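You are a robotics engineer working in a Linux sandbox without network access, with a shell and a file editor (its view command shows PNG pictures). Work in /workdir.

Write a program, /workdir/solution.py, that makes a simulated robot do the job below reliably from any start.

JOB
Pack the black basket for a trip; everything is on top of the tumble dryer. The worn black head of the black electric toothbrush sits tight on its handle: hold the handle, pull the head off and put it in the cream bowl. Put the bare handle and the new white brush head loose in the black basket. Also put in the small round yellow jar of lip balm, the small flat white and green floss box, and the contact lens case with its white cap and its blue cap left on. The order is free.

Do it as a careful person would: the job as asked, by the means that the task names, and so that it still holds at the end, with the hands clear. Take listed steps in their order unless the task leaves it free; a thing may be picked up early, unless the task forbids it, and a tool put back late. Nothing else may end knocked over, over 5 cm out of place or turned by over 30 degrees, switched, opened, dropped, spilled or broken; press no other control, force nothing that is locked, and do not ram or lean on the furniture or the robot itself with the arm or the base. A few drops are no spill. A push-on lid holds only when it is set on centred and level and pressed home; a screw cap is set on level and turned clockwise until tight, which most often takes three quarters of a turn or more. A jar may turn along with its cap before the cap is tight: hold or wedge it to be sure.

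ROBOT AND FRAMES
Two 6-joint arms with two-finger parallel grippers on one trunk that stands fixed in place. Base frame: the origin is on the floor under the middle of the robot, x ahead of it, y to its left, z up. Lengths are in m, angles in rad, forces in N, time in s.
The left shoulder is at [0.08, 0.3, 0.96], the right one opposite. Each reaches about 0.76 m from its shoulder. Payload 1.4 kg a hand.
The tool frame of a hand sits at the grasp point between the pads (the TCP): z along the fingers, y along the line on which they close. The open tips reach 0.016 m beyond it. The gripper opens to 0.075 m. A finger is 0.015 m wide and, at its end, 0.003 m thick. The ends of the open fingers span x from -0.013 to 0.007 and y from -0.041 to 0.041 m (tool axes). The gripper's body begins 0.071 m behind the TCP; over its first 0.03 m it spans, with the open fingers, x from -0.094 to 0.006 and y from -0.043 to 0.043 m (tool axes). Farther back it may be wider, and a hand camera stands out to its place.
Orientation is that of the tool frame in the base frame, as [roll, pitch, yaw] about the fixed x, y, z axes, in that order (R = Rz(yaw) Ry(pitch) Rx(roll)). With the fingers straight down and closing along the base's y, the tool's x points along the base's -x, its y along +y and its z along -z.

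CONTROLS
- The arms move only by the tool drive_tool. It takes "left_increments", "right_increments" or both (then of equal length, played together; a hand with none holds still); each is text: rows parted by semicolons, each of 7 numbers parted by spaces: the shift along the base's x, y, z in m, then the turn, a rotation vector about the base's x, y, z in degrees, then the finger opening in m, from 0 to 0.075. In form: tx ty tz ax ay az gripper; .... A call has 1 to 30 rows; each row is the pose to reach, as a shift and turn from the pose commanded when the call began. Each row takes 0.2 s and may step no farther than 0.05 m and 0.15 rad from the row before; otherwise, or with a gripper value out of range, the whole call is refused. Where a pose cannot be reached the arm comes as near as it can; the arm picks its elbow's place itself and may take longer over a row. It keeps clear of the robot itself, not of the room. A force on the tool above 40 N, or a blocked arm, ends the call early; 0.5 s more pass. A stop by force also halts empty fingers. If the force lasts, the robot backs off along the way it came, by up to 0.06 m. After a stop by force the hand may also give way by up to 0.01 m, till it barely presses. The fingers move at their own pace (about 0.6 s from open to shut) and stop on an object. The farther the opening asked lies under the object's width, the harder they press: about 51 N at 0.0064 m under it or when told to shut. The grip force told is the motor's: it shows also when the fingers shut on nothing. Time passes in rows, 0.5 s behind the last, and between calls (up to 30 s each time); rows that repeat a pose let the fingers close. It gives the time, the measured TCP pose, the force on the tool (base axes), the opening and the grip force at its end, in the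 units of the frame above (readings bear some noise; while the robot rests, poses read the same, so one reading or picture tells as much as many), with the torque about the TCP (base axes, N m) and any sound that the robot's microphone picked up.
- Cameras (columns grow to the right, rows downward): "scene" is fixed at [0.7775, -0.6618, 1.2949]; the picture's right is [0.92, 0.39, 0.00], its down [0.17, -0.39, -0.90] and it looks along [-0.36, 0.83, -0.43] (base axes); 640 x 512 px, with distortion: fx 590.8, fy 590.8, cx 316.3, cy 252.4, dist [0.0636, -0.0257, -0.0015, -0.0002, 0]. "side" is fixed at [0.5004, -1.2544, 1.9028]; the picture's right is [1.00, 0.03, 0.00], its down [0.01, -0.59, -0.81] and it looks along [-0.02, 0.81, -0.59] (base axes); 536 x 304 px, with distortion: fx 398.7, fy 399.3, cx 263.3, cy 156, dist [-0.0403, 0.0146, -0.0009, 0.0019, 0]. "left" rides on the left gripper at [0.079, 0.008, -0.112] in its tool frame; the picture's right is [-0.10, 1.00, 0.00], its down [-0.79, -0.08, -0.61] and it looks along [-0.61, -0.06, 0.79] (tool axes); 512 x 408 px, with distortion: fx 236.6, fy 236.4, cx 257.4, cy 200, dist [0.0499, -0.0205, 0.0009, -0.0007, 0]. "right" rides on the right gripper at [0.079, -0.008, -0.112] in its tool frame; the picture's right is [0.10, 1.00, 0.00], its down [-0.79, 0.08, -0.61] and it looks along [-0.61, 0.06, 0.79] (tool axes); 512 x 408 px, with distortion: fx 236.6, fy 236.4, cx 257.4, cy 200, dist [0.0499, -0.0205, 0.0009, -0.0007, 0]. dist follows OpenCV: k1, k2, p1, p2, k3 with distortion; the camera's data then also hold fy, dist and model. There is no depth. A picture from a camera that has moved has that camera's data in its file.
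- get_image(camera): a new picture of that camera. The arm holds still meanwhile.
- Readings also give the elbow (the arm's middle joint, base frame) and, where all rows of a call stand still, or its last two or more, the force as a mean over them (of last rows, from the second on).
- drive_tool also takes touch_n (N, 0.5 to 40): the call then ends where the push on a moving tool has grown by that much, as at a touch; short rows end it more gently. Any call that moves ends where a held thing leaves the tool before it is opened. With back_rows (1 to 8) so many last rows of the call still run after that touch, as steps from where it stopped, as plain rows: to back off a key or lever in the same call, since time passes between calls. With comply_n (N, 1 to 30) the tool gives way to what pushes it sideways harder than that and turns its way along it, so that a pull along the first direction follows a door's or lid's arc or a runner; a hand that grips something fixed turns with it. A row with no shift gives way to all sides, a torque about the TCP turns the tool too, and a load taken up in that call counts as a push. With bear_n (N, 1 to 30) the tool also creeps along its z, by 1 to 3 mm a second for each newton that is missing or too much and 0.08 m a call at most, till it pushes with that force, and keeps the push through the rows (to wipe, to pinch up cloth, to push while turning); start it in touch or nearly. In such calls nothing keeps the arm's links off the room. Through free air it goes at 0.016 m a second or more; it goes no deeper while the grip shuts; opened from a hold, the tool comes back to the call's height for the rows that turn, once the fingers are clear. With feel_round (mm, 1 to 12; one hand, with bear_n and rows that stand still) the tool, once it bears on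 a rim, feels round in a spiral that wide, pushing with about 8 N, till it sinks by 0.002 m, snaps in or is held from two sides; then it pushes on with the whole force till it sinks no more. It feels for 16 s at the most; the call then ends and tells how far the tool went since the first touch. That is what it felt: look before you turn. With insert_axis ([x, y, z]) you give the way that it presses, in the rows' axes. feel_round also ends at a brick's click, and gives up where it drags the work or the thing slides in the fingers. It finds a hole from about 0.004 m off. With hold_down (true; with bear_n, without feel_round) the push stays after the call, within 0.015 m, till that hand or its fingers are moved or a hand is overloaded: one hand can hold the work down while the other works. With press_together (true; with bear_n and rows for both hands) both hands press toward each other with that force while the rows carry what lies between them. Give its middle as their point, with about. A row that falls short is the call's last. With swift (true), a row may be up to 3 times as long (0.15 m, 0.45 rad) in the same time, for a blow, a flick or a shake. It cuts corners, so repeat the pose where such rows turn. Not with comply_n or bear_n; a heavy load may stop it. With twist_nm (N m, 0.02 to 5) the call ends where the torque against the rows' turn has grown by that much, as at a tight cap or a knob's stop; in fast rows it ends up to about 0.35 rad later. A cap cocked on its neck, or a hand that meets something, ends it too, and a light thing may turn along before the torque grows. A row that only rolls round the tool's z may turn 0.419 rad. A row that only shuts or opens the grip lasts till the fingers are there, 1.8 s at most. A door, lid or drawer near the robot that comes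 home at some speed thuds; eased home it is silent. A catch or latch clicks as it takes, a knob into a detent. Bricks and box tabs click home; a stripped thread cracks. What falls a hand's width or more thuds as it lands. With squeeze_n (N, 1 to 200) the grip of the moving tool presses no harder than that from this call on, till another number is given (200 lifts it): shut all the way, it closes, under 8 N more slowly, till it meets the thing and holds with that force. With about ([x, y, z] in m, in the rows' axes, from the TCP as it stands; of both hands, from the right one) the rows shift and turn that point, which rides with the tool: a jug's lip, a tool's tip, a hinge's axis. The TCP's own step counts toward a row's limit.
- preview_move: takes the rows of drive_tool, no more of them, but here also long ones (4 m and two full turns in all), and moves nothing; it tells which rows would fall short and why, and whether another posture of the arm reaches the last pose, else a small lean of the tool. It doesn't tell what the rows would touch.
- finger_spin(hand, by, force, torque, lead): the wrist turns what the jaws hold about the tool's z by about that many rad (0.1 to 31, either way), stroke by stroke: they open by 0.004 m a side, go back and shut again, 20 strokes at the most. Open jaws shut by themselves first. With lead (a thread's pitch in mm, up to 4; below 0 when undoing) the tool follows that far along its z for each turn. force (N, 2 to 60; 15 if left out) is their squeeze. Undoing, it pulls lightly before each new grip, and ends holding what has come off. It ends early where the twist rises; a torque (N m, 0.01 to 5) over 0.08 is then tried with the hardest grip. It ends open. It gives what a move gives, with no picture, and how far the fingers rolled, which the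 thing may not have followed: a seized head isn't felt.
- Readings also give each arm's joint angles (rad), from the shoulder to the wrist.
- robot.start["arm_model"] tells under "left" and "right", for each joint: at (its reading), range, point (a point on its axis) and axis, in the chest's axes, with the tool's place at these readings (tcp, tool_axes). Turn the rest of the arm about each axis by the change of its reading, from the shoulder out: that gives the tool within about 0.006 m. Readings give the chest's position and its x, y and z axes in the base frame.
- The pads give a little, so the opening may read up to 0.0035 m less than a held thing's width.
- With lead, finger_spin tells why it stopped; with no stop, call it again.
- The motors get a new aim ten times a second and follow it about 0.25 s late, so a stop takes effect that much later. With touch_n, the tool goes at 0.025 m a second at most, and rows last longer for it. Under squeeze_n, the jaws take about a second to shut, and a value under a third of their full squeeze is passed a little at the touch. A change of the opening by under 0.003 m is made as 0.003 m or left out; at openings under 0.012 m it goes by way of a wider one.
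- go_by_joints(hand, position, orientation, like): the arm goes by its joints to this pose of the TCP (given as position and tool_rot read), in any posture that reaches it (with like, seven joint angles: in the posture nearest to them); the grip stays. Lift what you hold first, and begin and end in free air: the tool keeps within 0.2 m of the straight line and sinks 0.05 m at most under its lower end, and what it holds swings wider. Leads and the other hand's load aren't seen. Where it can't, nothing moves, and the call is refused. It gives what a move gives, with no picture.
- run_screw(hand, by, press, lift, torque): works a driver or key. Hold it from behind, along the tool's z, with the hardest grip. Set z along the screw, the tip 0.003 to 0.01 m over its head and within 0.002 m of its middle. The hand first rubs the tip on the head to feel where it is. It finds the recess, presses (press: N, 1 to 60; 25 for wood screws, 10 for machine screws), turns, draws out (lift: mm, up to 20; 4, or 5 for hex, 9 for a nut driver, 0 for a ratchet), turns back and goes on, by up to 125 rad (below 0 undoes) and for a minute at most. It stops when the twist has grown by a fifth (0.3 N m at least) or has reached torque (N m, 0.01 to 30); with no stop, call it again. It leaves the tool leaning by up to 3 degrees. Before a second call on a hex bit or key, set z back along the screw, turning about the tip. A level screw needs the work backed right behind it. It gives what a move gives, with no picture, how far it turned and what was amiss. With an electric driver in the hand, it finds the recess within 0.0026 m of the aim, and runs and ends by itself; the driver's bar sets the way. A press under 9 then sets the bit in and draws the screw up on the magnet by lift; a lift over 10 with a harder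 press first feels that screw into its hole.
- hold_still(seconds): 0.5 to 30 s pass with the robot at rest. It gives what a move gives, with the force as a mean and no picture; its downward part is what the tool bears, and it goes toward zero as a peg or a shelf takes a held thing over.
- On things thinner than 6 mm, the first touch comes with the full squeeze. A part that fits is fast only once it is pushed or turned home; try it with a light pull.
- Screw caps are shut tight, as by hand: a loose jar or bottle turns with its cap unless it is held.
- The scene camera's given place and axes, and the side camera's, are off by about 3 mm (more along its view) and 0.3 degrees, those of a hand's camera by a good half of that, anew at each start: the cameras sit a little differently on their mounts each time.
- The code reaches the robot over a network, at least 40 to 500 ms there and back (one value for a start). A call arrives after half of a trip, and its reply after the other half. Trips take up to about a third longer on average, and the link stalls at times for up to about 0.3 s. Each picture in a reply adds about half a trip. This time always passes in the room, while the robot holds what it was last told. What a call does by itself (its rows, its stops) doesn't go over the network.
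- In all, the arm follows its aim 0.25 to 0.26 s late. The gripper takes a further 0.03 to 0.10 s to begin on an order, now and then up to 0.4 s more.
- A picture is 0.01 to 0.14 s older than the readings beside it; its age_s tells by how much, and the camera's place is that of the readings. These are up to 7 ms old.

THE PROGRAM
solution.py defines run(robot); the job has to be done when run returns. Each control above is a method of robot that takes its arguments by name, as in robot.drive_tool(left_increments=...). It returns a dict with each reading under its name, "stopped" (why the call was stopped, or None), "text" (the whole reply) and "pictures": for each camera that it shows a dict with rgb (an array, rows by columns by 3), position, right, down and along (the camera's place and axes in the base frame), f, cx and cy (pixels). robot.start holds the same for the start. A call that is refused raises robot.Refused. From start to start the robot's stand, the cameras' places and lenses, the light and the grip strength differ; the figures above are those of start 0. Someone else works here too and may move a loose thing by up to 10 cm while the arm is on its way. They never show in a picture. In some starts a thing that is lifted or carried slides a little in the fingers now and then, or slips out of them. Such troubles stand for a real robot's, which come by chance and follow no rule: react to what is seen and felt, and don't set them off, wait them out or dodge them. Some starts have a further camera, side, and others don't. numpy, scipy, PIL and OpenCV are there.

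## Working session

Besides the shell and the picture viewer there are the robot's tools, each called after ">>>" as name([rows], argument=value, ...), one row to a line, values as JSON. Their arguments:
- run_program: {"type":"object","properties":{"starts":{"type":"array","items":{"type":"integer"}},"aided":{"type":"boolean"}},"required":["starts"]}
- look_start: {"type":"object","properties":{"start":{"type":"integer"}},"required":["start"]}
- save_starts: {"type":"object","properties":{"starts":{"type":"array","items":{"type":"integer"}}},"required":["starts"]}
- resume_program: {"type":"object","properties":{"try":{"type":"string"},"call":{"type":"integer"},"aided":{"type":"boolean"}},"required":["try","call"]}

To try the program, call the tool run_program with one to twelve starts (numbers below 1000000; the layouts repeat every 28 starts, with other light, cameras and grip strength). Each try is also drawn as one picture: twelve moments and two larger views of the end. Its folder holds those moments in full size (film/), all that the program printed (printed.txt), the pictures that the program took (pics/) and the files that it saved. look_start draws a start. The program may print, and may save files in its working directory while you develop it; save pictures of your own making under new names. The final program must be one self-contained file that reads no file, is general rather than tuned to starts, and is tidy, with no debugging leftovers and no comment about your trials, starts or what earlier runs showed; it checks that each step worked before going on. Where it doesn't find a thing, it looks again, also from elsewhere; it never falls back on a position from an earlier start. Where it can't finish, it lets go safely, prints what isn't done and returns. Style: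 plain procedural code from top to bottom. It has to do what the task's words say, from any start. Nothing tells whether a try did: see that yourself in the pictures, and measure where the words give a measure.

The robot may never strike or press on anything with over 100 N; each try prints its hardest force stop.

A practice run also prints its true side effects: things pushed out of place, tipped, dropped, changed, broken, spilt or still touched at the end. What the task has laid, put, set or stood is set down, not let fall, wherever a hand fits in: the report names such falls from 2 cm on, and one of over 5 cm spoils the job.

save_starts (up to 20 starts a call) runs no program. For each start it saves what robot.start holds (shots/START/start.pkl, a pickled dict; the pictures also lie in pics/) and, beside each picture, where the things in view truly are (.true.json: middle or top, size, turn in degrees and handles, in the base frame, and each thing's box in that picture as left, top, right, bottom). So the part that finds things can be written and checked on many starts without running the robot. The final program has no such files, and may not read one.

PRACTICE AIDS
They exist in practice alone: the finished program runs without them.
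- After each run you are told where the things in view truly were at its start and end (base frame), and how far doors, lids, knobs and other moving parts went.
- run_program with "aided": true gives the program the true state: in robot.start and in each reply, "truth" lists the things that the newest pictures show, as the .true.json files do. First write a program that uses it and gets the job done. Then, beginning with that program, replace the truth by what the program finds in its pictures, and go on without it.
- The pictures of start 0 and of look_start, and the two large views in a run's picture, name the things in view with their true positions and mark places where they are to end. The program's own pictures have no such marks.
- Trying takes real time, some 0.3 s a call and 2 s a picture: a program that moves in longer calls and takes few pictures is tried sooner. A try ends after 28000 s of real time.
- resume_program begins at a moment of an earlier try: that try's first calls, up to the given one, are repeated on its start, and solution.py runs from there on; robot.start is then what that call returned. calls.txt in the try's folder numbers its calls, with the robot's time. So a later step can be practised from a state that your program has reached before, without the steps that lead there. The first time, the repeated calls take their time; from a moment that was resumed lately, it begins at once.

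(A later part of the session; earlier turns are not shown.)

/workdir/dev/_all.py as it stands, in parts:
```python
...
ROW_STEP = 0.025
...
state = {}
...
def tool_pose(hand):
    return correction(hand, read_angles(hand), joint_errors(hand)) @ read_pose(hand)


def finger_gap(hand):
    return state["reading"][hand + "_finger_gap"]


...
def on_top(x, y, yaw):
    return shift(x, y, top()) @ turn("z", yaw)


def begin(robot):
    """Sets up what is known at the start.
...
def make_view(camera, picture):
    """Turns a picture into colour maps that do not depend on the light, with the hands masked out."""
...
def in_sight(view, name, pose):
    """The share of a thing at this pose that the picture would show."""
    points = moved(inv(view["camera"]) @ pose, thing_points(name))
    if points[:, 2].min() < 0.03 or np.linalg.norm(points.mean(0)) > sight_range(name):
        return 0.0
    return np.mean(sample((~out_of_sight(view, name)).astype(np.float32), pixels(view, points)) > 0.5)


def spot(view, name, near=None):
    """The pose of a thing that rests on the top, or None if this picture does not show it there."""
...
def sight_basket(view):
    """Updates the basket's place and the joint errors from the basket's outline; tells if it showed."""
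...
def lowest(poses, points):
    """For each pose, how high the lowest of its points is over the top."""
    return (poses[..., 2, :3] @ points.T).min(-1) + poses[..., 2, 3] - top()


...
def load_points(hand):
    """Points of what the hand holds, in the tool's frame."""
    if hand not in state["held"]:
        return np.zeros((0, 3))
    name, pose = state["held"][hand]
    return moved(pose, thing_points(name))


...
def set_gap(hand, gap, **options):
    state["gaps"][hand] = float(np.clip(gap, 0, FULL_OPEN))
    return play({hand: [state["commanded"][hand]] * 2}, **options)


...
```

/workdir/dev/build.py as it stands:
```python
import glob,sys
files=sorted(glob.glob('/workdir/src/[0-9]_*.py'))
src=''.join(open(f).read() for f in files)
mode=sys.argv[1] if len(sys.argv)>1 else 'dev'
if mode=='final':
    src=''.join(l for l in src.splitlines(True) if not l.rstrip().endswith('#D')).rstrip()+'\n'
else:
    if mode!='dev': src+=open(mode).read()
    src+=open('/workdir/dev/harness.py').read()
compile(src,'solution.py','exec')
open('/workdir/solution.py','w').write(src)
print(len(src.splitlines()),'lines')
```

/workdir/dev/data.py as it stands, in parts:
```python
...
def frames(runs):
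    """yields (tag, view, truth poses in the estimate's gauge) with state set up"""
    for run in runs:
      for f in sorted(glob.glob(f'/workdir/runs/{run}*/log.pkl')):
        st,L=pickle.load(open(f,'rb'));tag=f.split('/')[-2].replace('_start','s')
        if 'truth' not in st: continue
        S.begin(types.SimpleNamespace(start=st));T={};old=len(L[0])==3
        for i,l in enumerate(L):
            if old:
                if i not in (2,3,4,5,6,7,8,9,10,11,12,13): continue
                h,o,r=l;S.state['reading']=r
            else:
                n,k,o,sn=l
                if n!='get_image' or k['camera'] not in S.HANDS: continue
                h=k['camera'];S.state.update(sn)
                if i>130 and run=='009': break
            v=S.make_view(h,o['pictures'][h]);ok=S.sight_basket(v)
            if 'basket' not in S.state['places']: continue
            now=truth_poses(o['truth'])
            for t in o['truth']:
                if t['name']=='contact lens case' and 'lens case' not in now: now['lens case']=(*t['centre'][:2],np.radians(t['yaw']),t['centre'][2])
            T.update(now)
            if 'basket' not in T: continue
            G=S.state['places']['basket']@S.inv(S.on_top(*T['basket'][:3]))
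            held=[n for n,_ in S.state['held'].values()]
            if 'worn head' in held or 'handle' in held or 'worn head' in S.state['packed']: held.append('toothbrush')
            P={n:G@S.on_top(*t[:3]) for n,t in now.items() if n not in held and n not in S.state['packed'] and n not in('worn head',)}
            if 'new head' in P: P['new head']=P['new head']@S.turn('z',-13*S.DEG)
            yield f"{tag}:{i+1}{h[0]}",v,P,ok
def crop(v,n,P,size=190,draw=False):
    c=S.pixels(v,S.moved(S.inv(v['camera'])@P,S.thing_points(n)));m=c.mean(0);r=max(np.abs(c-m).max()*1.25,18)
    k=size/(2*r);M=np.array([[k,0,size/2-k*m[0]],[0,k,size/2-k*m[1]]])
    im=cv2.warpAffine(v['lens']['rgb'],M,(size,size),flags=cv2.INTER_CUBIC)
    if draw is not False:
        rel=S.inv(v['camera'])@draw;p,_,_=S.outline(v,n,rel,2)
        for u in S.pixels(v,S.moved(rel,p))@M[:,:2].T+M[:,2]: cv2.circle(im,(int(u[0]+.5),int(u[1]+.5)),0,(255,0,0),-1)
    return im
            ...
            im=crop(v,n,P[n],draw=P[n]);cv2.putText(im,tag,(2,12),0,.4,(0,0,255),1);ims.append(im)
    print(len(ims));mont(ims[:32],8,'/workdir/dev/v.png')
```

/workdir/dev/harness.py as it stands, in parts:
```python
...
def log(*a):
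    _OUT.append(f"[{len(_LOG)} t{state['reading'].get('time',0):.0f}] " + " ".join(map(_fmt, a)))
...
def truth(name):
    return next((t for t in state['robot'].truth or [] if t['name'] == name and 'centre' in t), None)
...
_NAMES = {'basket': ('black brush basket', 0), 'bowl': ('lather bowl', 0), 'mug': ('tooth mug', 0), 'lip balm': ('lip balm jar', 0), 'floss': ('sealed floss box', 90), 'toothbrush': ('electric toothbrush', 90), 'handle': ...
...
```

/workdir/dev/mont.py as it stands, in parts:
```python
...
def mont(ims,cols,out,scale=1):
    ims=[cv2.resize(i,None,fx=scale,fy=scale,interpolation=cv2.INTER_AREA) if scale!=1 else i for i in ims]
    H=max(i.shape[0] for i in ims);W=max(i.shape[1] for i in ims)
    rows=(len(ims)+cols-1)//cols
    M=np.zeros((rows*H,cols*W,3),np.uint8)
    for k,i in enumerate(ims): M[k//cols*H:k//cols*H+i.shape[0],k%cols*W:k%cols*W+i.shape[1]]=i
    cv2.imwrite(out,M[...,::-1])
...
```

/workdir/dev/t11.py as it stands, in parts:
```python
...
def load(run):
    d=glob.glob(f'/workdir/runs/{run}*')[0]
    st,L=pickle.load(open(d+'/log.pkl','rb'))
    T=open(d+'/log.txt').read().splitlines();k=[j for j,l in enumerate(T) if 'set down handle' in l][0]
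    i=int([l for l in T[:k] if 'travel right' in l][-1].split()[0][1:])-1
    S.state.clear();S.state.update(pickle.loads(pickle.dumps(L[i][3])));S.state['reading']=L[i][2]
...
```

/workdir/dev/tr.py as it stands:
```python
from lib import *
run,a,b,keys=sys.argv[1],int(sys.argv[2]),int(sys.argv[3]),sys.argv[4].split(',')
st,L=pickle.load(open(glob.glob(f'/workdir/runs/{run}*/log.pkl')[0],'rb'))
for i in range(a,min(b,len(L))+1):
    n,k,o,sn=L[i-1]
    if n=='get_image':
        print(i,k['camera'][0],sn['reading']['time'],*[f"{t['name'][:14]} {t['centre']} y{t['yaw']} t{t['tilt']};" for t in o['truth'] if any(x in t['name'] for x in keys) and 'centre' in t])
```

```bash
cd /workdir/dev; cat > drops3.py <<'EOF'


_follow = follow
_drops = {}
def follow(hand, path, step=ROW_STEP, **options):
    if hand in state["held"]:
        name = state["held"][hand][0]
        rng = np.random.default_rng(int(state["reading"]["time"] * 1000))
        path = np.array(path)
        high = np.nonzero(lowest(path, load_points(hand)) > rng.uniform(0.04, 0.09))[0]
        if _drops.get(name, 0) < 2 and len(high) and lowest(tool_pose(hand), load_points(hand)) < 0.03:
            _drops[name] = _drops.get(name, 0) + 1
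            k = min(high[0] + rng.integers(0, 3), len(path) - 1)
            _follow(hand, path[:k + 1], step)
            log("DROP", name, tool_pose(hand))
            set_gap(hand, finger_gap(hand) + 0.012)
            set_gap(hand, 0)
            return False
    return _follow(hand, path, step, **options)
def take_apart():
    return False
_pick = pick
def pick(name):
    hand = _pick(name)
    t = truth(_NAMES[name][0])
    log("PICKED", name, hand, t and (t['centre'], t['tilt']))
    return hand
EOF
python build.py drops3.py; cat ev.sh
```

```text
1739 lines
#!/bin/bash
grep -E "STOP|LOST|Error|NOVESSEL|STILL|placed False|click|thud|SHORT|DROP" /workdir/runs/$1*/log.txt | cut -c15-190 | sed 's/\/log.txt//; s/_start/s/'
```

>>> run_program(starts=[0,1,2,3,4,5], aided=true)

```text
start 0: the program ran to its end; ended at 471 s after 266 calls; force stops 0; side effects: none; picture: runs/026_start0/film.png
truly, at the start (base frame, m): electric toothbrush middle [0.556, 0.12, 0.866], turned -90.0 degrees; black brush basket top [0.53, -0.02, 0.853], turned 0.0 degrees; lip balm jar middle [0.59, -0.13, 0.863], turned -90.0 degrees; sealed floss box middle [0.52, 0.22, 0.858], turned -90.0 degrees; contact lens case middle [0.5, -0.14, 0.856], turned 0.0 degrees; new brush head middle [0.569, -0.231, 0.856], turned 0.0 degrees; tumble dryer start button middle [0.354, -0.235, 0.76], slid to -0.0 (shut 0.0, open 0.002); tumble dryer water tank middle [0.428, 0.208, 0.768], slid to 0.0 (shut 0.0, open 0.2); washing machine start button middle [0.374, 0.395, 0.76], slid to -0.0 (shut 0.0, open 0.002); white lens case cap middle [0.484, -0.14, 0.86], turned 0.0 degrees; worn brush head middle [0.439, 0.12, 0.865], turned -90.0 degrees; blue lens case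 cap middle [0.516, -0.14, 0.86], turned 0.0 degrees; tumble dryer power button middle [0.354, -0.13, 0.76], slid to -0.0 (shut 0.0, open 0.002); washing machine power button middle [0.374, 0.5, 0.76], slid to -0.0 (shut 0.0, open 0.002); lather bowl middle [0.65, 0.22, 0.873], turned -90.0 degrees; tumble dryer program dial middle [0.346, 0.025, 0.776], turned to 0.0 degrees (shut 0.0, open 315.0)
truly, at the end (base frame, m): electric toothbrush middle [0.556, 0.12, 0.866], turned -90.0 degrees; black brush basket top [0.53, -0.02, 0.853], turned 0.0 degrees; lip balm jar middle [0.786, -0.065, 0.868], turned -72.0 degrees; sealed floss box middle [0.506, -0.033, 0.862], turned -179.0 degrees; new brush head middle [0.501, -0.013, 0.877], turned -89.0 degrees; tumble dryer start button middle [0.354, -0.235, 0.76], slid to -0.0 (shut 0.0, open 0.002); worn brush head middle [0.439, 0.12, 0.865], turned -90.0 degrees; tumble dryer power button middle [0.354, -0.13, 0.76], slid to -0.0 (shut 0.0, open 0.002); blue hand towel middle [0.631, 0.485, 0.858], its own corners [[0.478, 0.384, 0.855], [0.778, 0.384, 0.854], [0.779, 0.392, 0.863], [0.481, 0.393, 0.864]], 58% lying open; lather bowl middle [0.65, 0.22, 0.873], turned -90.0 degrees; black brush basket middle [0.53, -0.02, 0.895], turned 0.0 degrees; tumble dryer program dial middle [0.346, 0.025, 0.776], turned to 0.0 degrees (shut 0.0, open 315.0); blue lens case cap middle [0.548, 0.001, 0.864], turned 92.0 degrees
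truly, parts that move: tumble dryer start button slides from 0 (shut) to 2 (open) mm: -0 at the start, -0 to -0 on the way, -0 at the end; tumble dryer water tank slides from 0 (shut) to 200 (open) mm: 0 at the start, 0 to 0 on the way, 0 at the end; washing machine start button slides from 0 (shut) to 2 (open) mm: -0 at the start, -0 to -0 on the way, -0 at the end; tumble dryer power button slides from 0 (shut) to 2 (open) mm: -0 at the start, -0 to -0 on the way, -0 at the end; washing machine power button slides from 0 (shut) to 2 (open) mm: -0 at the start, -0 to -0 on the way, -0 at the end; tumble dryer program dial turns from 0 (shut) to 315 (open) degrees: 0 at the start, 0 to 0 on the way, 0 at the end; washing machine program dial turns from 0 (shut) to 315 (open) degrees: 0 at the start, 0 to 0 on the way, 0 at the end; toothbrush power button slides from 0 (shut) to 3 (open) mm: 0.7 at the start, 0.7 to 0.7 on the way, 0.7 at the end
Not done: the lip balm is not known to be in the basket.
Not done: the worn head is not known to be in the bowl.
Not done: the handle is not known to be in the basket.

start 1: the program ran to its end; ended at 446 s after 260 calls; force stops 0; side effects: none; picture: runs/026_start1/film.png
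truly, at the start (base frame, m): electric toothbrush middle [0.506, 0.22, 0.866], turned -90.0 degrees; black brush basket top [0.48, 0.08, 0.853], turned 0.0 degrees; lip balm jar middle [0.54, -0.03, 0.863], turned -90.0 degrees; sealed floss box middle [0.47, 0.32, 0.858], turned -90.0 degrees; new brush head middle [0.519, -0.131, 0.856], turned 0.0 degrees; worn brush head middle [0.389, 0.22, 0.865], turned -90.0 degrees; tumble dryer water tank middle [0.378, 0.308, 0.768], slid to 0.0 (shut 0.0, open 0.2); lather bowl middle [0.6, 0.32, 0.873], turned -90.0 degrees; tumble dryer program dial middle [0.296, 0.125, 0.776], turned to 0.0 degrees (shut 0.0, open 315.0); black brush basket middle [0.48, 0.08, 0.895], turned 0.0 degrees; white lens case cap middle [0.434, -0.04, 0.86], turned 0.0 degrees; blue lens case cap middle [0.466, -0.04, 0.86], turned 0.0 degrees; blue hand towel middle [0.581, 0.585, 0.858], its own corners [[0.428, 0.484, 0.855], [0.728, 0.484, 0.854], [0.729, 0.492, 0.863], [0.431, 0.493, 0.864]], 58% lying open; tooth mug middle [0.7, -0.1, 0.898], turned -90.0 degrees; plug middle [0.844, -0.31, 0.873], turned -90.0 degrees
truly, at the end (base frame, m): electric toothbrush middle [0.506, 0.22, 0.866], turned -90.0 degrees; black brush basket top [0.476, 0.079, 0.853], turned -2.0 degrees; lip balm jar middle [0.658, 0.046, 0.863], turned -28.0 degrees; sealed floss box middle [0.441, 0.072, 0.862], turned 179.0 degrees; contact lens case middle [0.485, 0.086, 0.864], turned -84.0 degrees; new brush head middle [0.452, 0.091, 0.877], turned -98.0 degrees; worn brush head middle [0.389, 0.22, 0.865], turned -90.0 degrees; tumble dryer water tank middle [0.378, 0.308, 0.768], slid to 0.0 (shut 0.0, open 0.2); lather bowl middle [0.6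, 0.32, 0.873], turned -90.0 degrees; tumble dryer start button middle [0.304, -0.135, 0.76], slid to -0.0 (shut 0.0, open 0.002); tumble dryer program dial middle [0.296, 0.125, 0.776], turned to 0.0 degrees (shut 0.0, open 315.0); white lens case cap middle [0.484, 0.102, 0.859], turned -84.0 degrees; black brush basket middle [0.476, 0.079, 0.895], turned -2.0 degrees; blue lens case cap middle [0.487, 0.07, 0.859], turned -84.0 degrees; blue hand towel middle [0.581, 0.585, 0.858], its own corners [[0.428, 0.484, 0.855], [0.728, 0.484, 0.854], [0.729, 0.492, 0.863], [0.431, 0.493, 0.864]], 58% lying open
truly, parts that move: tumble dryer water tank slides from 0 (shut) to 200 (open) mm: 0 at the start, 0 to 0 on the way, 0 at the end; tumble dryer program dial turns from 0 (shut) to 315 (open) degrees: 0 at the start, 0 to 0 on the way, 0 at the end; tumble dryer power button slides from 0 (shut) to 2 (open) mm: -0 at the start, -0 to -0 on the way, -0 at the end; tumble dryer start button slides from 0 (shut) to 2 (open) mm: -0 at the start, -0 to -0 on the way, -0 at the end; washing machine start button slides from 0 (shut) to 2 (open) mm: -0 at the start, -0 to -0 on the way, -0 at the end; washing machine power button slides from 0 (shut) to 2 (open) mm: -0 at the start, -0 to -0 on the way, -0 at the end
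Not done: the lip balm is not known to be in the basket.
Not done: the worn head is not known to be in the bowl.
Not done: the handle is not known to be in the basket.

start 2: the program ran to its end; ended at 450 s after 268 calls; force stops 0; side effects: none; picture: runs/026_start2/film.png
truly, at the start (base frame, m): electric toothbrush middle [0.506, 0.17, 0.866], turned -90.0 degrees; black brush basket top [0.48, 0.03, 0.853], turned 0.0 degrees; lip balm jar middle [0.54, -0.08, 0.863], turned -90.0 degrees; sealed floss box middle [0.47, 0.27, 0.858], turned -90.0 degrees; contact lens case middle [0.45, -0.09, 0.856], turned 0.0 degrees; new brush head middle [0.519, -0.181, 0.856], turned 0.0 degrees; tumble dryer water tank middle [0.378, 0.258, 0.768], slid to 0.0 (shut 0.0, open 0.2); worn brush head middle [0.389, 0.17, 0.865], turned -90.0 degrees; tumble dryer start button middle [0.304, -0.185, 0.76], slid to -0.0 (shut 0.0, open 0.002); lather bowl middle [0.6, 0.27, 0.873], turned -90.0 degrees; washing machine start button middle [0.324, 0.445, 0.76], slid to -0.0 (shut 0.0, open 0.002); white lens case cap middle [0.434, -0.09, 0.86], turned 0.0 degrees; blue lens case cap middle [0.466, -0.09, 0.86], turned 0.0 degrees; tumble dryer program dial middle [0.296, 0.075, 0.776], turned to 0.0 degrees (shut 0.0, open 315.0); black brush basket middle [0.48, 0.03, 0.895], turned 0.0 degrees; blue hand towel middle [0.581, 0.535, 0.858], its own corners [[0.428, 0.434, 0.855], [0.728, 0.434, 0.854], [0.729, 0.442, 0.863], [0.431, 0.443, 0.864]], 58% lying open
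truly, at the end (base frame, m): electric toothbrush middle [0.506, 0.17, 0.866], turned -90.0 degrees; black brush basket top [0.487, 0.026, 0.853], turned 5.0 degrees; lip balm jar middle [0.608, 0.013, 0.863], turned -97.0 degrees; sealed floss box middle [0.456, 0.011, 0.862], turned -175.0 degrees; contact lens case middle [0.405, -0.048, 0.86], turned -26.0 degrees; new brush head middle [0.469, 0.035, 0.877], turned -78.0 degrees; worn brush head middle [0.389, 0.17, 0.865], turned -90.0 degrees; tumble dryer water tank middle [0.378, 0.258, 0.768], slid to 0.0 (shut 0.0, open 0.2); tumble dryer start button middle [0.304, -0.185, 0.76], slid to -0.0 (shut 0.0, open 0.002); lather bowl middle [0.6, 0.27, 0.873], turned -90.0 degrees; blue hand towel middle [0.581, 0.535, 0.858], its own corners [[0.428, 0.434, 0.855], [0.728, 0.434, 0.854], [0.729, 0.442, 0.863], [0.431, 0.443, 0.864]], 58% lying open; blue lens case cap middle [0.419, -0.055, 0.855], turned -26.0 degrees; white lens case cap middle [0.39, -0.041, 0.855], turned -26.0 degrees; tumble dryer program dial middle [0.296, 0.075, 0.776], turned to 0.0 degrees (shut 0.0, open 315.0); tumble dryer power button middle [0.304, -0.08, 0.76], slid to -0.0 (shut 0.0, open 0.002); black brush basket middle [0.487, 0.026, 0.895], turned 5.0 degrees
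truly, parts that move: tumble dryer water tank slides from 0 (shut) to 200 (open) mm: 0 at the start, 0 to 0 on the way, 0 at the end; tumble dryer start button slides from 0 (shut) to 2 (open) mm: -0 at the start, -0 to -0 on the way, -0 at the end; washing machine start button slides from 0 (shut) to 2 (open) mm: -0 at the start, -0 to -0 on the way, -0 at the end; tumble dryer program dial turns from 0 (shut) to 315 (open) degrees: 0 at the start, 0 to 0 on the way, 0 at the end; washing machine program dial turns from 0 (shut) to 315 (open) degrees: 0 at the start, 0 to 0 on the way, 0 at the end; tumble dryer power button slides from 0 (shut) to 2 (open) mm: -0 at the start, -0 to -0 on the way, -0 at the end; washing machine power button slides from 0 (shut) to 2 (open) mm: -0 at the start, -0 to -0 on the way, -0 at the end
Not done: the lip balm is not known to be in the basket.
Not done: the lens case is not known to be in the basket.
Not done: the worn head is not known to be in the bowl.
Not done: the handle is not known to be in the basket.

start 3: the program ran to its end; ended at 381 s after 243 calls; force stops 0; side effects: none; picture: runs/026_start3/film.png
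truly, at the start (base frame, m): electric toothbrush middle [0.556, 0.12, 0.866], turned -90.0 degrees; black brush basket top [0.53, -0.02, 0.853], turned 0.0 degrees; lip balm jar middle [0.59, -0.13, 0.863], turned -90.0 degrees; sealed floss box middle [0.52, 0.22, 0.858], turned -90.0 degrees; contact lens case middle [0.5, -0.14, 0.856], turned 0.0 degrees; new brush head middle [0.569, -0.231, 0.856], turned 0.0 degrees; tumble dryer start button middle [0.354, -0.235, 0.76], slid to -0.0 (shut 0.0, open 0.002); tumble dryer water tank middle [0.428, 0.208, 0.768], slid to 0.0 (shut 0.0, open 0.2); washing machine start button middle [0.374, 0.395, 0.76], slid to -0.0 (shut 0.0, open 0.002); white lens case cap middle [0.484, -0.14, 0.86], turned 0.0 degrees; worn brush head middle [0.439, 0.12, 0.865], turned -90.0 degrees; blue lens case cap middle [0.516, -0.14, 0.86], turned 0.0 degrees; tumble dryer power button middle [0.354, -0.13, 0.76], slid to -0.0 (shut 0.0, open 0.002); washing machine power button middle [0.374, 0.5, 0.76], slid to -0.0 (shut 0.0, open 0.002); lather bowl middle [0.65, 0.22, 0.873], turned -90.0 degrees; blue hand towel middle [0.631, 0.485, 0.858], its own corners [[0.478, 0.384, 0.855], [0.778, 0.384, 0.854], [0.779, 0.392, 0.863], [0.481, 0.393, 0.864]], 58% lying open
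truly, at the end (base frame, m): electric toothbrush middle [0.556, 0.12, 0.866], turned -90.0 degrees; black brush basket top [0.531, -0.006, 0.853], turned 8.0 degrees; lip balm jar middle [0.566, 0.014, 0.867], turned 10.0 degrees; sealed floss box middle [0.516, -0.019, 0.862], turned -170.0 degrees; contact lens case middle [0.409, -0.194, 0.86], turned -146.0 degrees; new brush head middle [0.506, -0.007, 0.873], turned 105.0 degrees; blue lens case cap middle [0.395, -0.203, 0.855], turned -146.0 degrees; white lens case cap middle [0.422, -0.185, 0.855], turned -146.0 degrees; tumble dryer start button middle [0.354, -0.235, 0.76], slid to -0.0 (shut 0.0, open 0.002); worn brush head middle [0.439, 0.12, 0.865], turned -90.0 degrees; tumble dryer water tank middle [0.428, 0.208, 0.768], slid to 0.0 (shut 0.0, open 0.2); tumble dryer power button middle [0.354, -0.13, 0.76], slid to -0.0 (shut 0.0, open 0.002); blue hand towel middle [0.631, 0.485, 0.858], its own corners [[0.478, 0.384, 0.855], [0.778, 0.384, 0.854], [0.779, 0.392, 0.863], [0.481, 0.393, 0.864]], 58% lying open; lather bowl middle [0.65, 0.22, 0.873], turned -90.0 degrees; tumble dryer program dial middle [0.346, 0.025, 0.776], turned to 0.0 degrees (shut 0.0, open 315.0); black brush basket middle [0.531, -0.006, 0.895], turned 8.0 degrees
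truly, parts that move: tumble dryer start button slides from 0 (shut) to 2 (open) mm: -0 at the start, -0 to -0 on the way, -0 at the end; tumble dryer water tank slides from 0 (shut) to 200 (open) mm: 0 at the start, 0 to 0 on the way, 0 at the end; washing machine start button slides from 0 (shut) to 2 (open) mm: -0 at the start, -0 to -0 on the way, -0 at the end; tumble dryer power button slides from 0 (shut) to 2 (open) mm: -0 at the start, -0 to -0 on the way, -0 at the end; washing machine power button slides from 0 (shut) to 2 (open) mm: -0 at the start, -0 to -0 on the way, -0 at the end; tumble dryer program dial turns from 0 (shut) to 315 (open) degrees: 0 at the start, 0 to 0 on the way, 0 at the end
Not done: the lens case is not known to be in the basket.
Not done: the worn head is not known to be in the bowl.
Not done: the handle is not known to be in the basket.

start 4: the program ran to its end; ended at 391 s after 211 calls; force stops 0; side effects: none; picture: runs/026_start4/film.png
truly, at the start (base frame, m): electric toothbrush middle [0.506, 0.22, 0.866], turned -90.0 degrees; black brush basket top [0.48, 0.08, 0.853], turned 0.0 degrees; lip balm jar middle [0.54, -0.03, 0.863], turned -90.0 degrees; sealed floss box middle [0.47, 0.32, 0.858], turned -90.0 degrees; new brush head middle [0.519, -0.131, 0.856], turned 0.0 degrees; worn brush head middle [0.389, 0.22, 0.865], turned -90.0 degrees; tumble dryer water tank middle [0.378, 0.308, 0.768], slid to 0.0 (shut 0.0, open 0.2); lather bowl middle [0.6, 0.32, 0.873], turned -90.0 degrees; tumble dryer start button middle [0.304, -0.135, 0.76], slid to -0.0 (shut 0.0, open 0.002); tumble dryer program dial middle [0.296, 0.125, 0.776], turned to 0.0 degrees (shut 0.0, open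 315.0); black brush basket middle [0.48, 0.08, 0.895], turned 0.0 degrees; washing machine start button middle [0.324, 0.495, 0.76], slid to -0.0 (shut 0.0, open 0.002); white lens case cap middle [0.434, -0.04, 0.86], turned 0.0 degrees; blue lens case cap middle [0.466, -0.04, 0.86], turned 0.0 degrees; tumble dryer power button middle [0.304, -0.03, 0.76], slid to -0.0 (shut 0.0, open 0.002); washing machine power button middle [0.324, 0.6, 0.76], slid to -0.0 (shut 0.0, open 0.002)
truly, at the end (base frame, m): electric toothbrush middle [0.506, 0.22, 0.866], turned -90.0 degrees; black brush basket top [0.48, 0.08, 0.853], turned 0.0 degrees; lip balm jar middle [0.665, 0.024, 0.863], turned -91.0 degrees; sealed floss box middle [0.443, 0.075, 0.862], turned -177.0 degrees; new brush head middle [0.345, -0.331, 0.007], turned -132.0 degrees; worn brush head middle [0.389, 0.22, 0.865], turned -90.0 degrees; tumble dryer water tank middle [0.378, 0.308, 0.768], slid to 0.0 (shut 0.0, open 0.2); washing machine start button middle [0.324, 0.495, 0.76], slid to -0.0 (shut 0.0, open 0.002); lather bowl middle [0.6, 0.32, 0.873], turned -90.0 degrees; tumble dryer start button middle [0.304, -0.135, 0.76], slid to -0.0 (shut 0.0, open 0.002); tumble dryer program dial middle [0.296, 0.125, 0.776], turned to 0.0 degrees (shut 0.0, open 315.0); washing machine power button middle [0.324, 0.6, 0.76], slid to -0.0 (shut 0.0, open 0.002); black brush basket middle [0.48, 0.08, 0.895], turned 0.0 degrees; blue lens case cap middle [0.5, 0.099, 0.864], turned 84.0 degrees; blue hand towel middle [0.581, 0.585, 0.858], its own corners [[0.428, 0.484, 0.855], [0.728, 0.484, 0.854], [0.729, 0.492, 0.863], [0.431, 0.493, 0.864]], 58% lying open; white lens case cap middle [0.497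, 0.067, 0.864], turned 84.0 degrees
truly, parts that move: tumble dryer water tank slides from 0 (shut) to 200 (open) mm: 0 at the start, 0 to 0 on the way, 0 at the end; tumble dryer start button slides from 0 (shut) to 2 (open) mm: -0 at the start, -0 to -0 on the way, -0 at the end; tumble dryer program dial turns from 0 (shut) to 315 (open) degrees: 0 at the start, 0 to 0 on the way, 0 at the end; washing machine start button slides from 0 (shut) to 2 (open) mm: -0 at the start, -0 to -0 on the way, -0 at the end; tumble dryer power button slides from 0 (shut) to 2 (open) mm: -0 at the start, -0 to -0 on the way, -0 at the end; washing machine power button slides from 0 (shut) to 2 (open) mm: -0 at the start, -0 to -0 on the way, -0 at the end; toothbrush power button slides from 0 (shut) to 3 (open) mm: 0.7 at the start, 0.7 to 0.7 on the way, 0.7 at the end
Not done: the lip balm is not known to be in the basket.
Not done: the new head is not known to be in the basket.
Not done: the worn head is not known to be in the bowl.
Not done: the handle is not known to be in the basket.

start 5: the program ran to its end; ended at 400 s after 233 calls; force stops 0; side effects: none; picture: runs/026_start5/film.png
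truly, at the start (base frame, m): electric toothbrush middle [0.506, 0.17, 0.866], turned -90.0 degrees; black brush basket top [0.48, 0.03, 0.853], turned 0.0 degrees; lip balm jar middle [0.54, -0.08, 0.863], turned -90.0 degrees; sealed floss box middle [0.47, 0.27, 0.858], turned -90.0 degrees; contact lens case middle [0.45, -0.09, 0.856], turned 0.0 degrees; new brush head middle [0.519, -0.181, 0.856], turned 0.0 degrees; tumble dryer water tank middle [0.378, 0.258, 0.768], slid to 0.0 (shut 0.0, open 0.2); worn brush head middle [0.389, 0.17, 0.865], turned -90.0 degrees; washing machine start button middle [0.324, 0.445, 0.76], slid to -0.0 (shut 0.0, open 0.002); lather bowl middle [0.6, 0.27, 0.873], turned -90.0 degrees; white lens case cap middle [0.434, -0.09, 0.86], turned 0.0 degrees; blue lens case cap middle [0.466, -0.09, 0.86], turned 0.0 degrees; tumble dryer program dial middle [0.296, 0.075, 0.776], turned to 0.0 degrees (shut 0.0, open 315.0); black brush basket middle [0.48, 0.03, 0.895], turned 0.0 degrees; blue hand towel middle [0.581, 0.535, 0.858], its own corners [[0.428, 0.434, 0.855], [0.728, 0.434, 0.854], [0.729, 0.442, 0.863], [0.431, 0.443, 0.864]], 58% lying open; tooth mug middle [0.7, -0.15, 0.898], turned -90.0 degrees
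truly, at the end (base frame, m): electric toothbrush middle [0.506, 0.17, 0.866], turned -90.0 degrees; black brush basket top [0.48, 0.03, 0.853], turned 0.0 degrees; lip balm jar middle [0.525, 0.035, 0.872], turned -61.0 degrees; sealed floss box middle [0.449, 0.025, 0.862], turned -178.0 degrees; contact lens case middle [0.43, -0.115, 0.86], turned 54.0 degrees; new brush head middle [0.458, 0.047, 0.873], turned 102.0 degrees; worn brush head middle [0.389, 0.17, 0.865], turned -90.0 degrees; tumble dryer water tank middle [0.378, 0.258, 0.768], slid to 0.0 (shut 0.0, open 0.2); white lens case cap middle [0.42, -0.128, 0.855], turned 54.0 degrees; tumble dryer start button middle [0.304, -0.185, 0.76], slid to -0.0 (shut 0.0, open 0.002); blue lens case cap middle [0.439, -0.102, 0.855], turned 54.0 degrees; lather bowl middle [0.6, 0.27, 0.873], turned -90.0 degrees; blue hand towel middle [0.581, 0.535, 0.858], its own corners [[0.428, 0.434, 0.855], [0.728, 0.434, 0.854], [0.729, 0.442, 0.863], [0.431, 0.443, 0.864]], 58% lying open; tumble dryer power button middle [0.304, -0.08, 0.76], slid to -0.0 (shut 0.0, open 0.002); tumble dryer program dial middle [0.296, 0.075, 0.776], turned to 0.0 degrees (shut 0.0, open 315.0); black brush basket middle [0.48, 0.03, 0.895], turned 0.0 degrees
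truly, parts that move: tumble dryer water tank slides from 0 (shut) to 200 (open) mm: 0 at the start, 0 to 0 on the way, 0 at the end; washing machine start button slides from 0 (shut) to 2 (open) mm: -0 at the start, -0 to -0 on the way, -0 at the end; tumble dryer program dial turns from 0 (shut) to 315 (open) degrees: 0 at the start, 0 to 0 on the way, 0 at the end; washing machine program dial turns from 0 (shut) to 315 (open) degrees: 0 at the start, 0 to 0 on the way, 0 at the end; washing machine power button slides from 0 (shut) to 2 (open) mm: -0 at the start, -0 to -0 on the way, -0 at the end; tumble dryer power button slides from 0 (shut) to 2 (open) mm: -0 at the start, -0 to -0 on the way, -0 at the end; tumble dryer start button slides from 0 (shut) to 2 (open) mm: -0 at the start, -0 to -0 on the way, -0 at the end
Not done: the lens case is not known to be in the basket.
Not done: the worn head is not known to be in the bowl.
Not done: the handle is not known to be in the basket.
```

```bash
cd /workdir; for s in 0 1 2 3 4 5; do echo "== $s"; grep -E "DROP|PICKED|STOP|pick lip|pick lens|placed False|STILL" runs/026_start$s/log.txt | grep -v floss | cut -c1-130; done
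```

```text
== 0
[68 t116] pick lip balm -0.0173 -inf
[77 t134] PICKED lip balm right ([0.588, -0.13, 0.863], 0)
[78 t137] DROP lip balm <0.588,-0.141,0.977|66,41,-2>
[83 t146] pick lip balm -0.0397 -inf
[87 t154] pick lip balm -0.0394 -inf
[95 t166] PICKED lip balm right ([0.632, -0.117, 0.868], 90)
[96 t170] DROP lip balm <0.634,-0.129,0.965|27,43,14>
[130 t234] PICKED lip balm None ([0.786, -0.065, 0.868], 90)
[130 t234] pick lens case -0.0158 -inf
[139 t252] PICKED lens case right ([0.5, -0.137, 0.856], 0)
[140 t256] DROP lens case <0.497,-0.149,0.970|-2,19,6>
[145 t264] pick lens case -0.0228 -inf
[153 t276] PICKED lens case right ([0.503, -0.135, 0.856], 0)
[154 t280] DROP lens case <0.504,-0.147,0.974|-20,9,12>
[159 t289] pick lens case -0.0223 -inf
[167 t301] PICKED lens case right ([0.501, -0.136, 0.856], 0)
[206 t364] PICKED new head right ([0.491, -0.217, 0.856], 90)
[207 t368] DROP new head <0.480,-0.224,0.981|-14,19,-0>
[220 t388] PICKED new head right ([0.482, -0.207, 0.857], 92)
[221 t392] DROP new head <0.468,-0.213,0.979|-22,18,-1>
[234 t411] PICKED new head right ([0.472, -0.209, 0.857], 92)
== 1
[66 t107] pick lip balm -0.0158 -inf
[75 t125] PICKED lip balm right ([0.542, -0.03, 0.863], 0)
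[76 t129] DROP lip balm <0.542,-0.041,0.973|75,37,-2>
[81 t139] pick lip balm -0.0474 -inf
[85 t146] pick lip balm -0.0457 -inf
[93 t157] PICKED lip balm right ([0.586, -0.01, 0.868], 91)
[94 t161] DROP lip balm <0.588,-0.022,0.952|36,41,14>
[99 t169] pick lip balm -0.2976 -inf
[131 t232] pick lip balm -0.3414 -inf
[131 t232] PICKED lip balm None ([0.658, 0.046, 0.863], 180)
[131 t232] pick lens case -0.0121 -inf
[139 t244] PICKED lens case right ([0.45, -0.039, 0.856], 0)
[140 t248] DROP lens case <0.447,-0.054,0.942|-3,20,3>
[145 t256] pick lens case -0.0205 -inf
[153 t269] PICKED lens case right ([0.459, -0.037, 0.856], 0)
[154 t269] STOP row 6 (right hand): the held thing left the tool; the commanded 
[154 t274] DROP lens case <0.460,-0.049,0.983|-19,10,10>
[167 t294] pick lens case -0.0085 -inf
[175 t307] PICKED lens case right ([0.422, -0.075, 0.86], 180)
[199 t345] PICKED new head right ([0.52, -0.131, 0.856], 90)
[200 t348] DROP new head <0.509,-0.141,0.968|-15,20,0>
[213 t368] PICKED new head right ([0.516, -0.12, 0.857], 91)
[214 t371] DROP new head <0.502,-0.131,0.924|-16,18,-1>
[227 t390] PICKED new head right ([0.512, -0.119, 0.857], 92)
[259 t441] STILL OUT lip balm (0.661,0.028,0.847|-0,t0)
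[259 t441] pick lip balm -0.3422 -inf
[259 t441] PICKED lip balm None ([0.658, 0.046, 0.863], 180)
== 2
[68 t112] pick lip balm -0.0155 -inf
[77 t128] PICKED lip balm right ([0.543, -0.081, 0.863], 0)
[78 t132] DROP lip balm <0.545,-0.083,0.962|73,34,-1>
[83 t141] pick lip balm -0.0336 -inf
[91 t152] PICKED lip balm right ([0.61, -0.062, 0.864], 6)
[92 t155] DROP lip balm <0.611,-0.067,0.965|41,45,13>
[109 t184] pick lip balm -0.2512 -inf
[144 t251] PICKED lip balm None ([0.608, 0.013, 0.863], 0)
[144 t251] pick lens case -0.0220 -inf
[152 t262] PICKED lens case right ([0.451, -0.092, 0.856], 1)
[153 t266] DROP lens case <0.453,-0.095,0.948|-1,16,13>
[158 t274] pick lens case -0.0184 -inf
[166 t285] PICKED lens case right ([0.451, -0.096, 0.856], 0)
[167 t288] DROP lens case <0.449,-0.101,0.947|20,29,8>
[201 t345] PICKED lens case None ([0.405, -0.048, 0.86], 180)
[210 t362] PICKED new head right ([0.52, -0.18, 0.856], 90)
[211 t365] DROP new head <0.519,-0.177,0.965|-11,19,0>
[224 t383] PICKED new head right ([0.511, -0.173, 0.857], 92)
[225 t386] DROP new head <0.505,-0.171,0.944|-21,19,-0>
[238 t404] PICKED new head right ([0.509, -0.172, 0.857], 91)
== 3
[66 t100] pick lip balm -0.0156 -inf
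[75 t117] PICKED lip balm right ([0.593, -0.131, 0.863], 0)
[76 t120] DROP lip balm <0.593,-0.136,0.941|64,38,-2>
[81 t129] pick lip balm -0.0461 -inf
[89 t140] PICKED lip balm right ([0.67, -0.125, 0.864], 3)
[90 t143] DROP lip balm <0.660,-0.129,0.917|12,41,14>
[95 t153] pick lip balm -0.2084 -inf
[103 t163] PICKED lip balm right ([0.665, -0.09, 0.863], 0)
[118 t184] pick lens case -0.0096 -inf
[127 t199] PICKED lens case right ([0.5, -0.143, 0.856], 0)
[128 t202] DROP lens case <0.495,-0.147,0.908|-0,14,-0>
[133 t210] pick lens case -0.0085 -inf
[141 t222] PICKED lens case right ([0.438, -0.194, 0.856], 0)
[142 t225] DROP lens case <0.435,-0.201,0.978|71,19,1>
[176 t280] PICKED lens case None ([0.409, -0.194, 0.86], 180)
[185 t295] PICKED new head right ([0.57, -0.23, 0.856], 90)
[186 t298] DROP new head <0.559,-0.225,0.964|-12,21,1>
[199 t316] PICKED new head right ([0.576, -0.222, 0.856], 90)
[200 t319] DROP new head <0.568,-0.213,0.949|-37,25,2>
[213 t338] PICKED new head right ([0.564, -0.223, 0.856], 90)
== 4
[66 t116] pick lip balm -0.0156 -inf
[75 t134] PICKED lip balm right ([0.542, -0.029, 0.863], 0)
[76 t138] DROP lip balm <0.541,-0.041,0.949|76,35,-1>
[81 t148] pick lip balm -0.0589 -inf
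[89 t161] PICKED lip balm right ([0.616, -0.001, 0.863], 0)
[90 t166] DROP lip balm <0.608,-0.018,0.955|29,44,15>
[95 t176] pick lip balm -0.4238 -inf
[95 t176] PICKED lip balm None ([0.665, 0.024, 0.863], 0)
[95 t176] pick lens case -0.0152 -inf
[103 t188] PICKED lens case right ([0.451, -0.039, 0.856], 0)
[104 t192] DROP lens case <0.445,-0.047,0.955|-1,19,0>
[109 t201] pick lens case -0.0135 -inf
[117 t214] PICKED lens case right ([0.45, -0.04, 0.856], 0)
[118 t217] DROP lens case <0.443,-0.050,0.932|-1,18,0>
[123 t225] pick lens case -0.0127 -inf
[132 t244] PICKED lens case left ([0.376, -0.04, 0.856], 0)
[159 t291] PICKED new head right ([0.52, -0.13, 0.856], 90)
[160 t294] DROP new head <0.507,-0.137,0.972|-14,20,0>
[194 t355] PICKED new head None ([0.345, -0.331, 0.007], 92)
== 5
[67 t112] pick lip balm -0.0153 -inf
[76 t130] PICKED lip balm right ([0.54, -0.08, 0.863], 0)
[77 t133] DROP lip balm <0.543,-0.088,0.981|75,34,-3>
[82 t143] pick lip balm -0.0261 -inf
[86 t151] pick lip balm -0.0317 -inf
[94 t164] PICKED lip balm right ([0.578, -0.072, 0.868], 90)
[95 t166] DROP lip balm <0.579,-0.077,0.909|65,40,6>
[100 t176] pick lip balm -0.0219 -inf
[108 t189] PICKED lip balm right ([0.584, -0.073, 0.868], 90)
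[123 t210] pick lens case -0.0109 -inf
[131 t225] PICKED lens case right ([0.45, -0.091, 0.856], 0)
[132 t229] DROP lens case <0.446,-0.099,0.980|-1,19,0>
[166 t289] PICKED lens case None ([0.43, -0.115, 0.86], 180)
[175 t306] PICKED new head right ([0.52, -0.18, 0.856], 90)
[176 t309] DROP new head <0.510,-0.186,0.968|-13,19,-0>
[189 t328] PICKED new head right ([0.515, -0.181, 0.856], 90)
[190 t331] DROP new head <0.504,-0.186,0.947|-15,18,-0>
[203 t351] PICKED new head right ([0.517, -0.159, 0.856], 90)
```

```bash
cd /workdir/dev; cat > t19.py <<'EOF'
from data import *
np.set_printoptions(suppress=True,linewidth=170,precision=2)
ims=[]
name,key=sys.argv[1],sys.argv[2]
for run in sys.argv[3:]:
  for f in sorted(glob.glob(f'/workdir/runs/{run}*/log.pkl')):
    st,L=pickle.load(open(f,'rb'));S.begin(types.SimpleNamespace(start=st));cnt=0
    looks={int(l.split()[0][1:]) for l in open(f.replace('.pkl','.txt')) if '] look' in l}
    for i,(n,k,o,sn) in enumerate(L):
        if i+1 not in looks or n!='get_image': continue
        t=[t for t in o['truth'] if t['name']==key and 'centre' in t]
        if not t or t[0]['tilt']<60 or name not in sn['resting']: continue
        S.state.update(sn);h=k['camera'];v=S.make_view(h,o['pictures'][h]);S.sight_basket(v)
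        P=S.on_top(*t[0]['centre'][:2],np.radians(t[0]['yaw']))
        if S.in_sight(v,name,P)<.6: continue
        S.state['trace']=[];E=S.spot(v,name);tr=sorted(S.state['trace'],key=lambda t:-t[-1])[:1]
        cnt+=1
        if cnt>8: break
        print(f.split('/')[-2],i+1,E is not None,t[0]['centre'],t[0]['yaw'],t[0]['tilt'],*[x for t in tr for x in t[1:]])
        im=crop(v,name,P,190,draw=S.on_top(*tr[0][1]) if tr else False);im=(255*(im/255.)**.7).astype(np.uint8);cv2.putText(im,f.split('/')[-2][-2:]+f':{i+1} {E is not None}',(2,14),0,.5,(0,0,255),1);ims.append(im)
mont(ims,8,'/workdir/dev/v.png')
EOF
python t19.py "lens case" "contact lens case" 026; cp v.png v1.png; python t19.py "lip balm" "lip balm jar" 026; python tr.py 011_start11 44 60 balm; python tr.py 011_start9 46 60 balm
```

```text
026_start1 159 False [0.42, -0.075, 0.86] -108.0 180 [ 0.42 -0.11  2.81] [0.15 0.47] [1. 1.] [0] 0.30686274509803924
026_start1 161 False [0.42, -0.075, 0.86] -108.0 180 [ 0.41 -0.11  3.96] [0.24 0.59] [1. 1.] [0] 0.41316526610644255
026_start1 163 False [0.42, -0.075, 0.86] -108.0 180 [ 0.39 -0.14  0.7 ] [0.27 0.14] [1. 1.] [0] 0.20358090185676392
026_start1 167 True [0.42, -0.075, 0.86] -108.0 180 [ 0.42 -0.09  4.17] [0.67 0.5 ] [1. 1.] [0] 0.5833333333333333
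026_start1 169 False [0.42, -0.075, 0.86] -108.0 180 [ 0.41 -0.14  1.97] [0.08 0.3 ] [1. 1.] [0] 0.19178571428571428
026_start2 172 False [0.405, -0.048, 0.86] -26.0 180 [ 0.4  -0.06  4.95] [0.18 0.85] [1.  0.8] [0] 0.48878571428571427
026_start2 176 False [0.405, -0.048, 0.86] -26.0 180 [ 0.41 -0.06  5.11] [0.22 0.38] [1.  0.8] [0] 0.28494565217391304
026_start2 180 False [0.405, -0.048, 0.86] -26.0 180 [ 0.41 -0.06  5.23] [0.19 0.83] [1.   0.88] [0] 0.4913384119905858
026_start2 182 False [0.405, -0.048, 0.86] -26.0 180 [ 0.42 -0.06  4.31] [0.19 0.64] [1.   0.61] [0] 0.3798494983277592
026_start2 186 False [0.405, -0.048, 0.86] -26.0 180 [ 0.41 -0.05  5.56] [0.48 0.86] [1.   0.74] [0] 0.6328320802005012
026_start2 195 False [0.405, -0.048, 0.86] -26.0 180
026_start2 201 False [0.405, -0.048, 0.86] -26.0 180
026_start2 216 False [0.405, -0.048, 0.86] -26.0 180 [ 0.42 -0.06  4.79] [0.12 0.6 ] [1.   0.67] [0] 0.33060606060606057
026_start3 147 False [0.409, -0.194, 0.86] -146.0 180
026_start3 149 False [0.409, -0.194, 0.86] -146.0 180 [ 0.36 -0.23  1.22] [0.27 0.3 ] [1. 1.] [0] 0.2833333333333333
026_start3 151 False [0.409, -0.194, 0.86] -146.0 180
026_start3 155 False [0.409, -0.194, 0.86] -146.0 180 [ 0.4  -0.2   3.51] [0.19 0.36] [1. 1.] [0] 0.27375
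026_start3 157 False [0.409, -0.194, 0.86] -146.0 180
026_start3 161 False [0.409, -0.194, 0.86] -146.0 180 [ 0.38 -0.18  5.3 ] [0.07 0.54] [1. 1.] [0] 0.3049450549450549
026_start3 238 False [0.409, -0.194, 0.86] -146.0 180
026_start3 240 False [0.409, -0.194, 0.86] -146.0 180
026_start5 137 False [0.43, -0.115, 0.86] 54.0 180
026_start5 139 False [0.43, -0.115, 0.86] 54.0 180
026_start5 141 False [0.43, -0.115, 0.86] 54.0 180
026_start5 143 False [0.43, -0.115, 0.86] 54.0 180
026_start5 145 False [0.43, -0.115, 0.86] 54.0 180 [ 0.42 -0.11  1.55] [0.11 0.92] [1. 1.] [0] 0.5170940170940171
026_start5 147 False [0.43, -0.115, 0.86] 54.0 180
026_start5 151 False [0.43, -0.115, 0.86] 54.0 180 [ 0.42 -0.1   5.71] [0.38 0.47] [0.4 1. ] [0] 0.3905921052631579
026_start5 181 False [0.43, -0.115, 0.86] 54.0 180
026_start0 83 True [0.631, -0.115, 0.868] -72.0 90 [ 0.64 -0.12 -0.  ] [1.] [1.] [0] 1.0
026_start0 85 False [0.631, -0.115, 0.868] -72.0 90 [ 0.64 -0.12  0.  ] [0.42] [1.] [0] 0.4230769230769231
026_start0 87 True [0.631, -0.115, 0.868] -72.0 90 [ 0.64 -0.12 -0.  ] [0.92] [1.] [0] 0.9230769230769231
026_start0 89 False [0.631, -0.115, 0.868] -72.0 90 [ 0.64 -0.12  0.  ] [0.43] [1.] [0] 0.4339622641509434
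026_start0 265 False [0.786, -0.065, 0.868] -72.0 90 [ 0.79 -0.08 -0.  ] [0.61] [0.61] [0] 0.5396421845574388
026_start1 81 True [0.583, -0.008, 0.868] -63.0 90 [ 0.59 -0.02  0.  ] [1.] [1.] [0] 1.0
026_start1 83 False [0.583, -0.008, 0.868] -63.0 90 [ 0.59 -0.02  0.  ] [0.48] [1.] [0] 0.48148148148148145
026_start1 85 True [0.583, -0.008, 0.868] -63.0 90 [ 0.59 -0.02 -0.  ] [0.92] [1.] [0] 0.9230769230769231
026_start1 87 False [0.583, -0.008, 0.868] -63.0 90 [ 0.59 -0.02  0.  ] [0.45] [1.] [0] 0.4528301886792453
026_start1 99 True [0.658, 0.046, 0.863] -28.0 180 [0.66 0.03 0.  ] [1.] [1.] [0] 1.0
026_start1 193 True [0.658, 0.046, 0.863] -28.0 180 [ 0.66  0.03 -0.  ] [1.] [1.] [0] 1.0
026_start1 207 True [0.658, 0.046, 0.863] -28.0 180 [0.66 0.03 0.  ] [1.] [1.] [0] 1.0
026_start1 221 True [0.658, 0.046, 0.863] -28.0 180 [ 0.66  0.03 -0.  ] [1.] [1.] [0] 1.0
026_start5 82 True [0.575, -0.064, 0.868] -69.0 90 [ 0.58 -0.07  0.  ] [0.94] [1.] [0] 0.9393939393939394
026_start5 84 False [0.575, -0.064, 0.868] -69.0 90 [ 0.58 -0.06  0.  ] [0.6] [0.87] [0] 0.5757692307692307
026_start5 86 True [0.575, -0.064, 0.868] -69.0 90 [ 0.58 -0.07  0.  ] [0.95] [1.] [0] 0.9459459459459459
026_start5 88 False [0.575, -0.064, 0.868] -69.0 90 [ 0.58 -0.06  0.  ] [0.57] [0.94] [0] 0.5615384615384614
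026_start5 100 True [0.58, -0.071, 0.868] -69.0 90 [ 0.59 -0.08  0.  ] [0.95] [1.] [0] 0.9459459459459459
026_start5 102 True [0.58, -0.071, 0.868] -69.0 90 [ 0.58 -0.07  0.  ] [0.67] [1.] [0] 0.6730769230769231
46 r 79.8 lip balm jar [0.54, -0.08, 0.863] y-90.0 t0;
51 r 91.5 lip balm jar [0.529, -0.082, 0.863] y-94.0 t0;
53 r 95.7 lip balm jar [0.529, -0.082, 0.863] y-94.0 t0;
58 r 101.4 lip balm jar [0.529, -0.082, 0.863] y-94.0 t0;
49 r 76.5 lip balm jar [0.538, -0.182, 0.863] y-90.0 t0;
54 r 89.8 lip balm jar [0.544, -0.168, 0.863] y-89.0 t0;
56 r 92.6 lip balm jar [0.544, -0.168, 0.863] y-89.0 t0;
```

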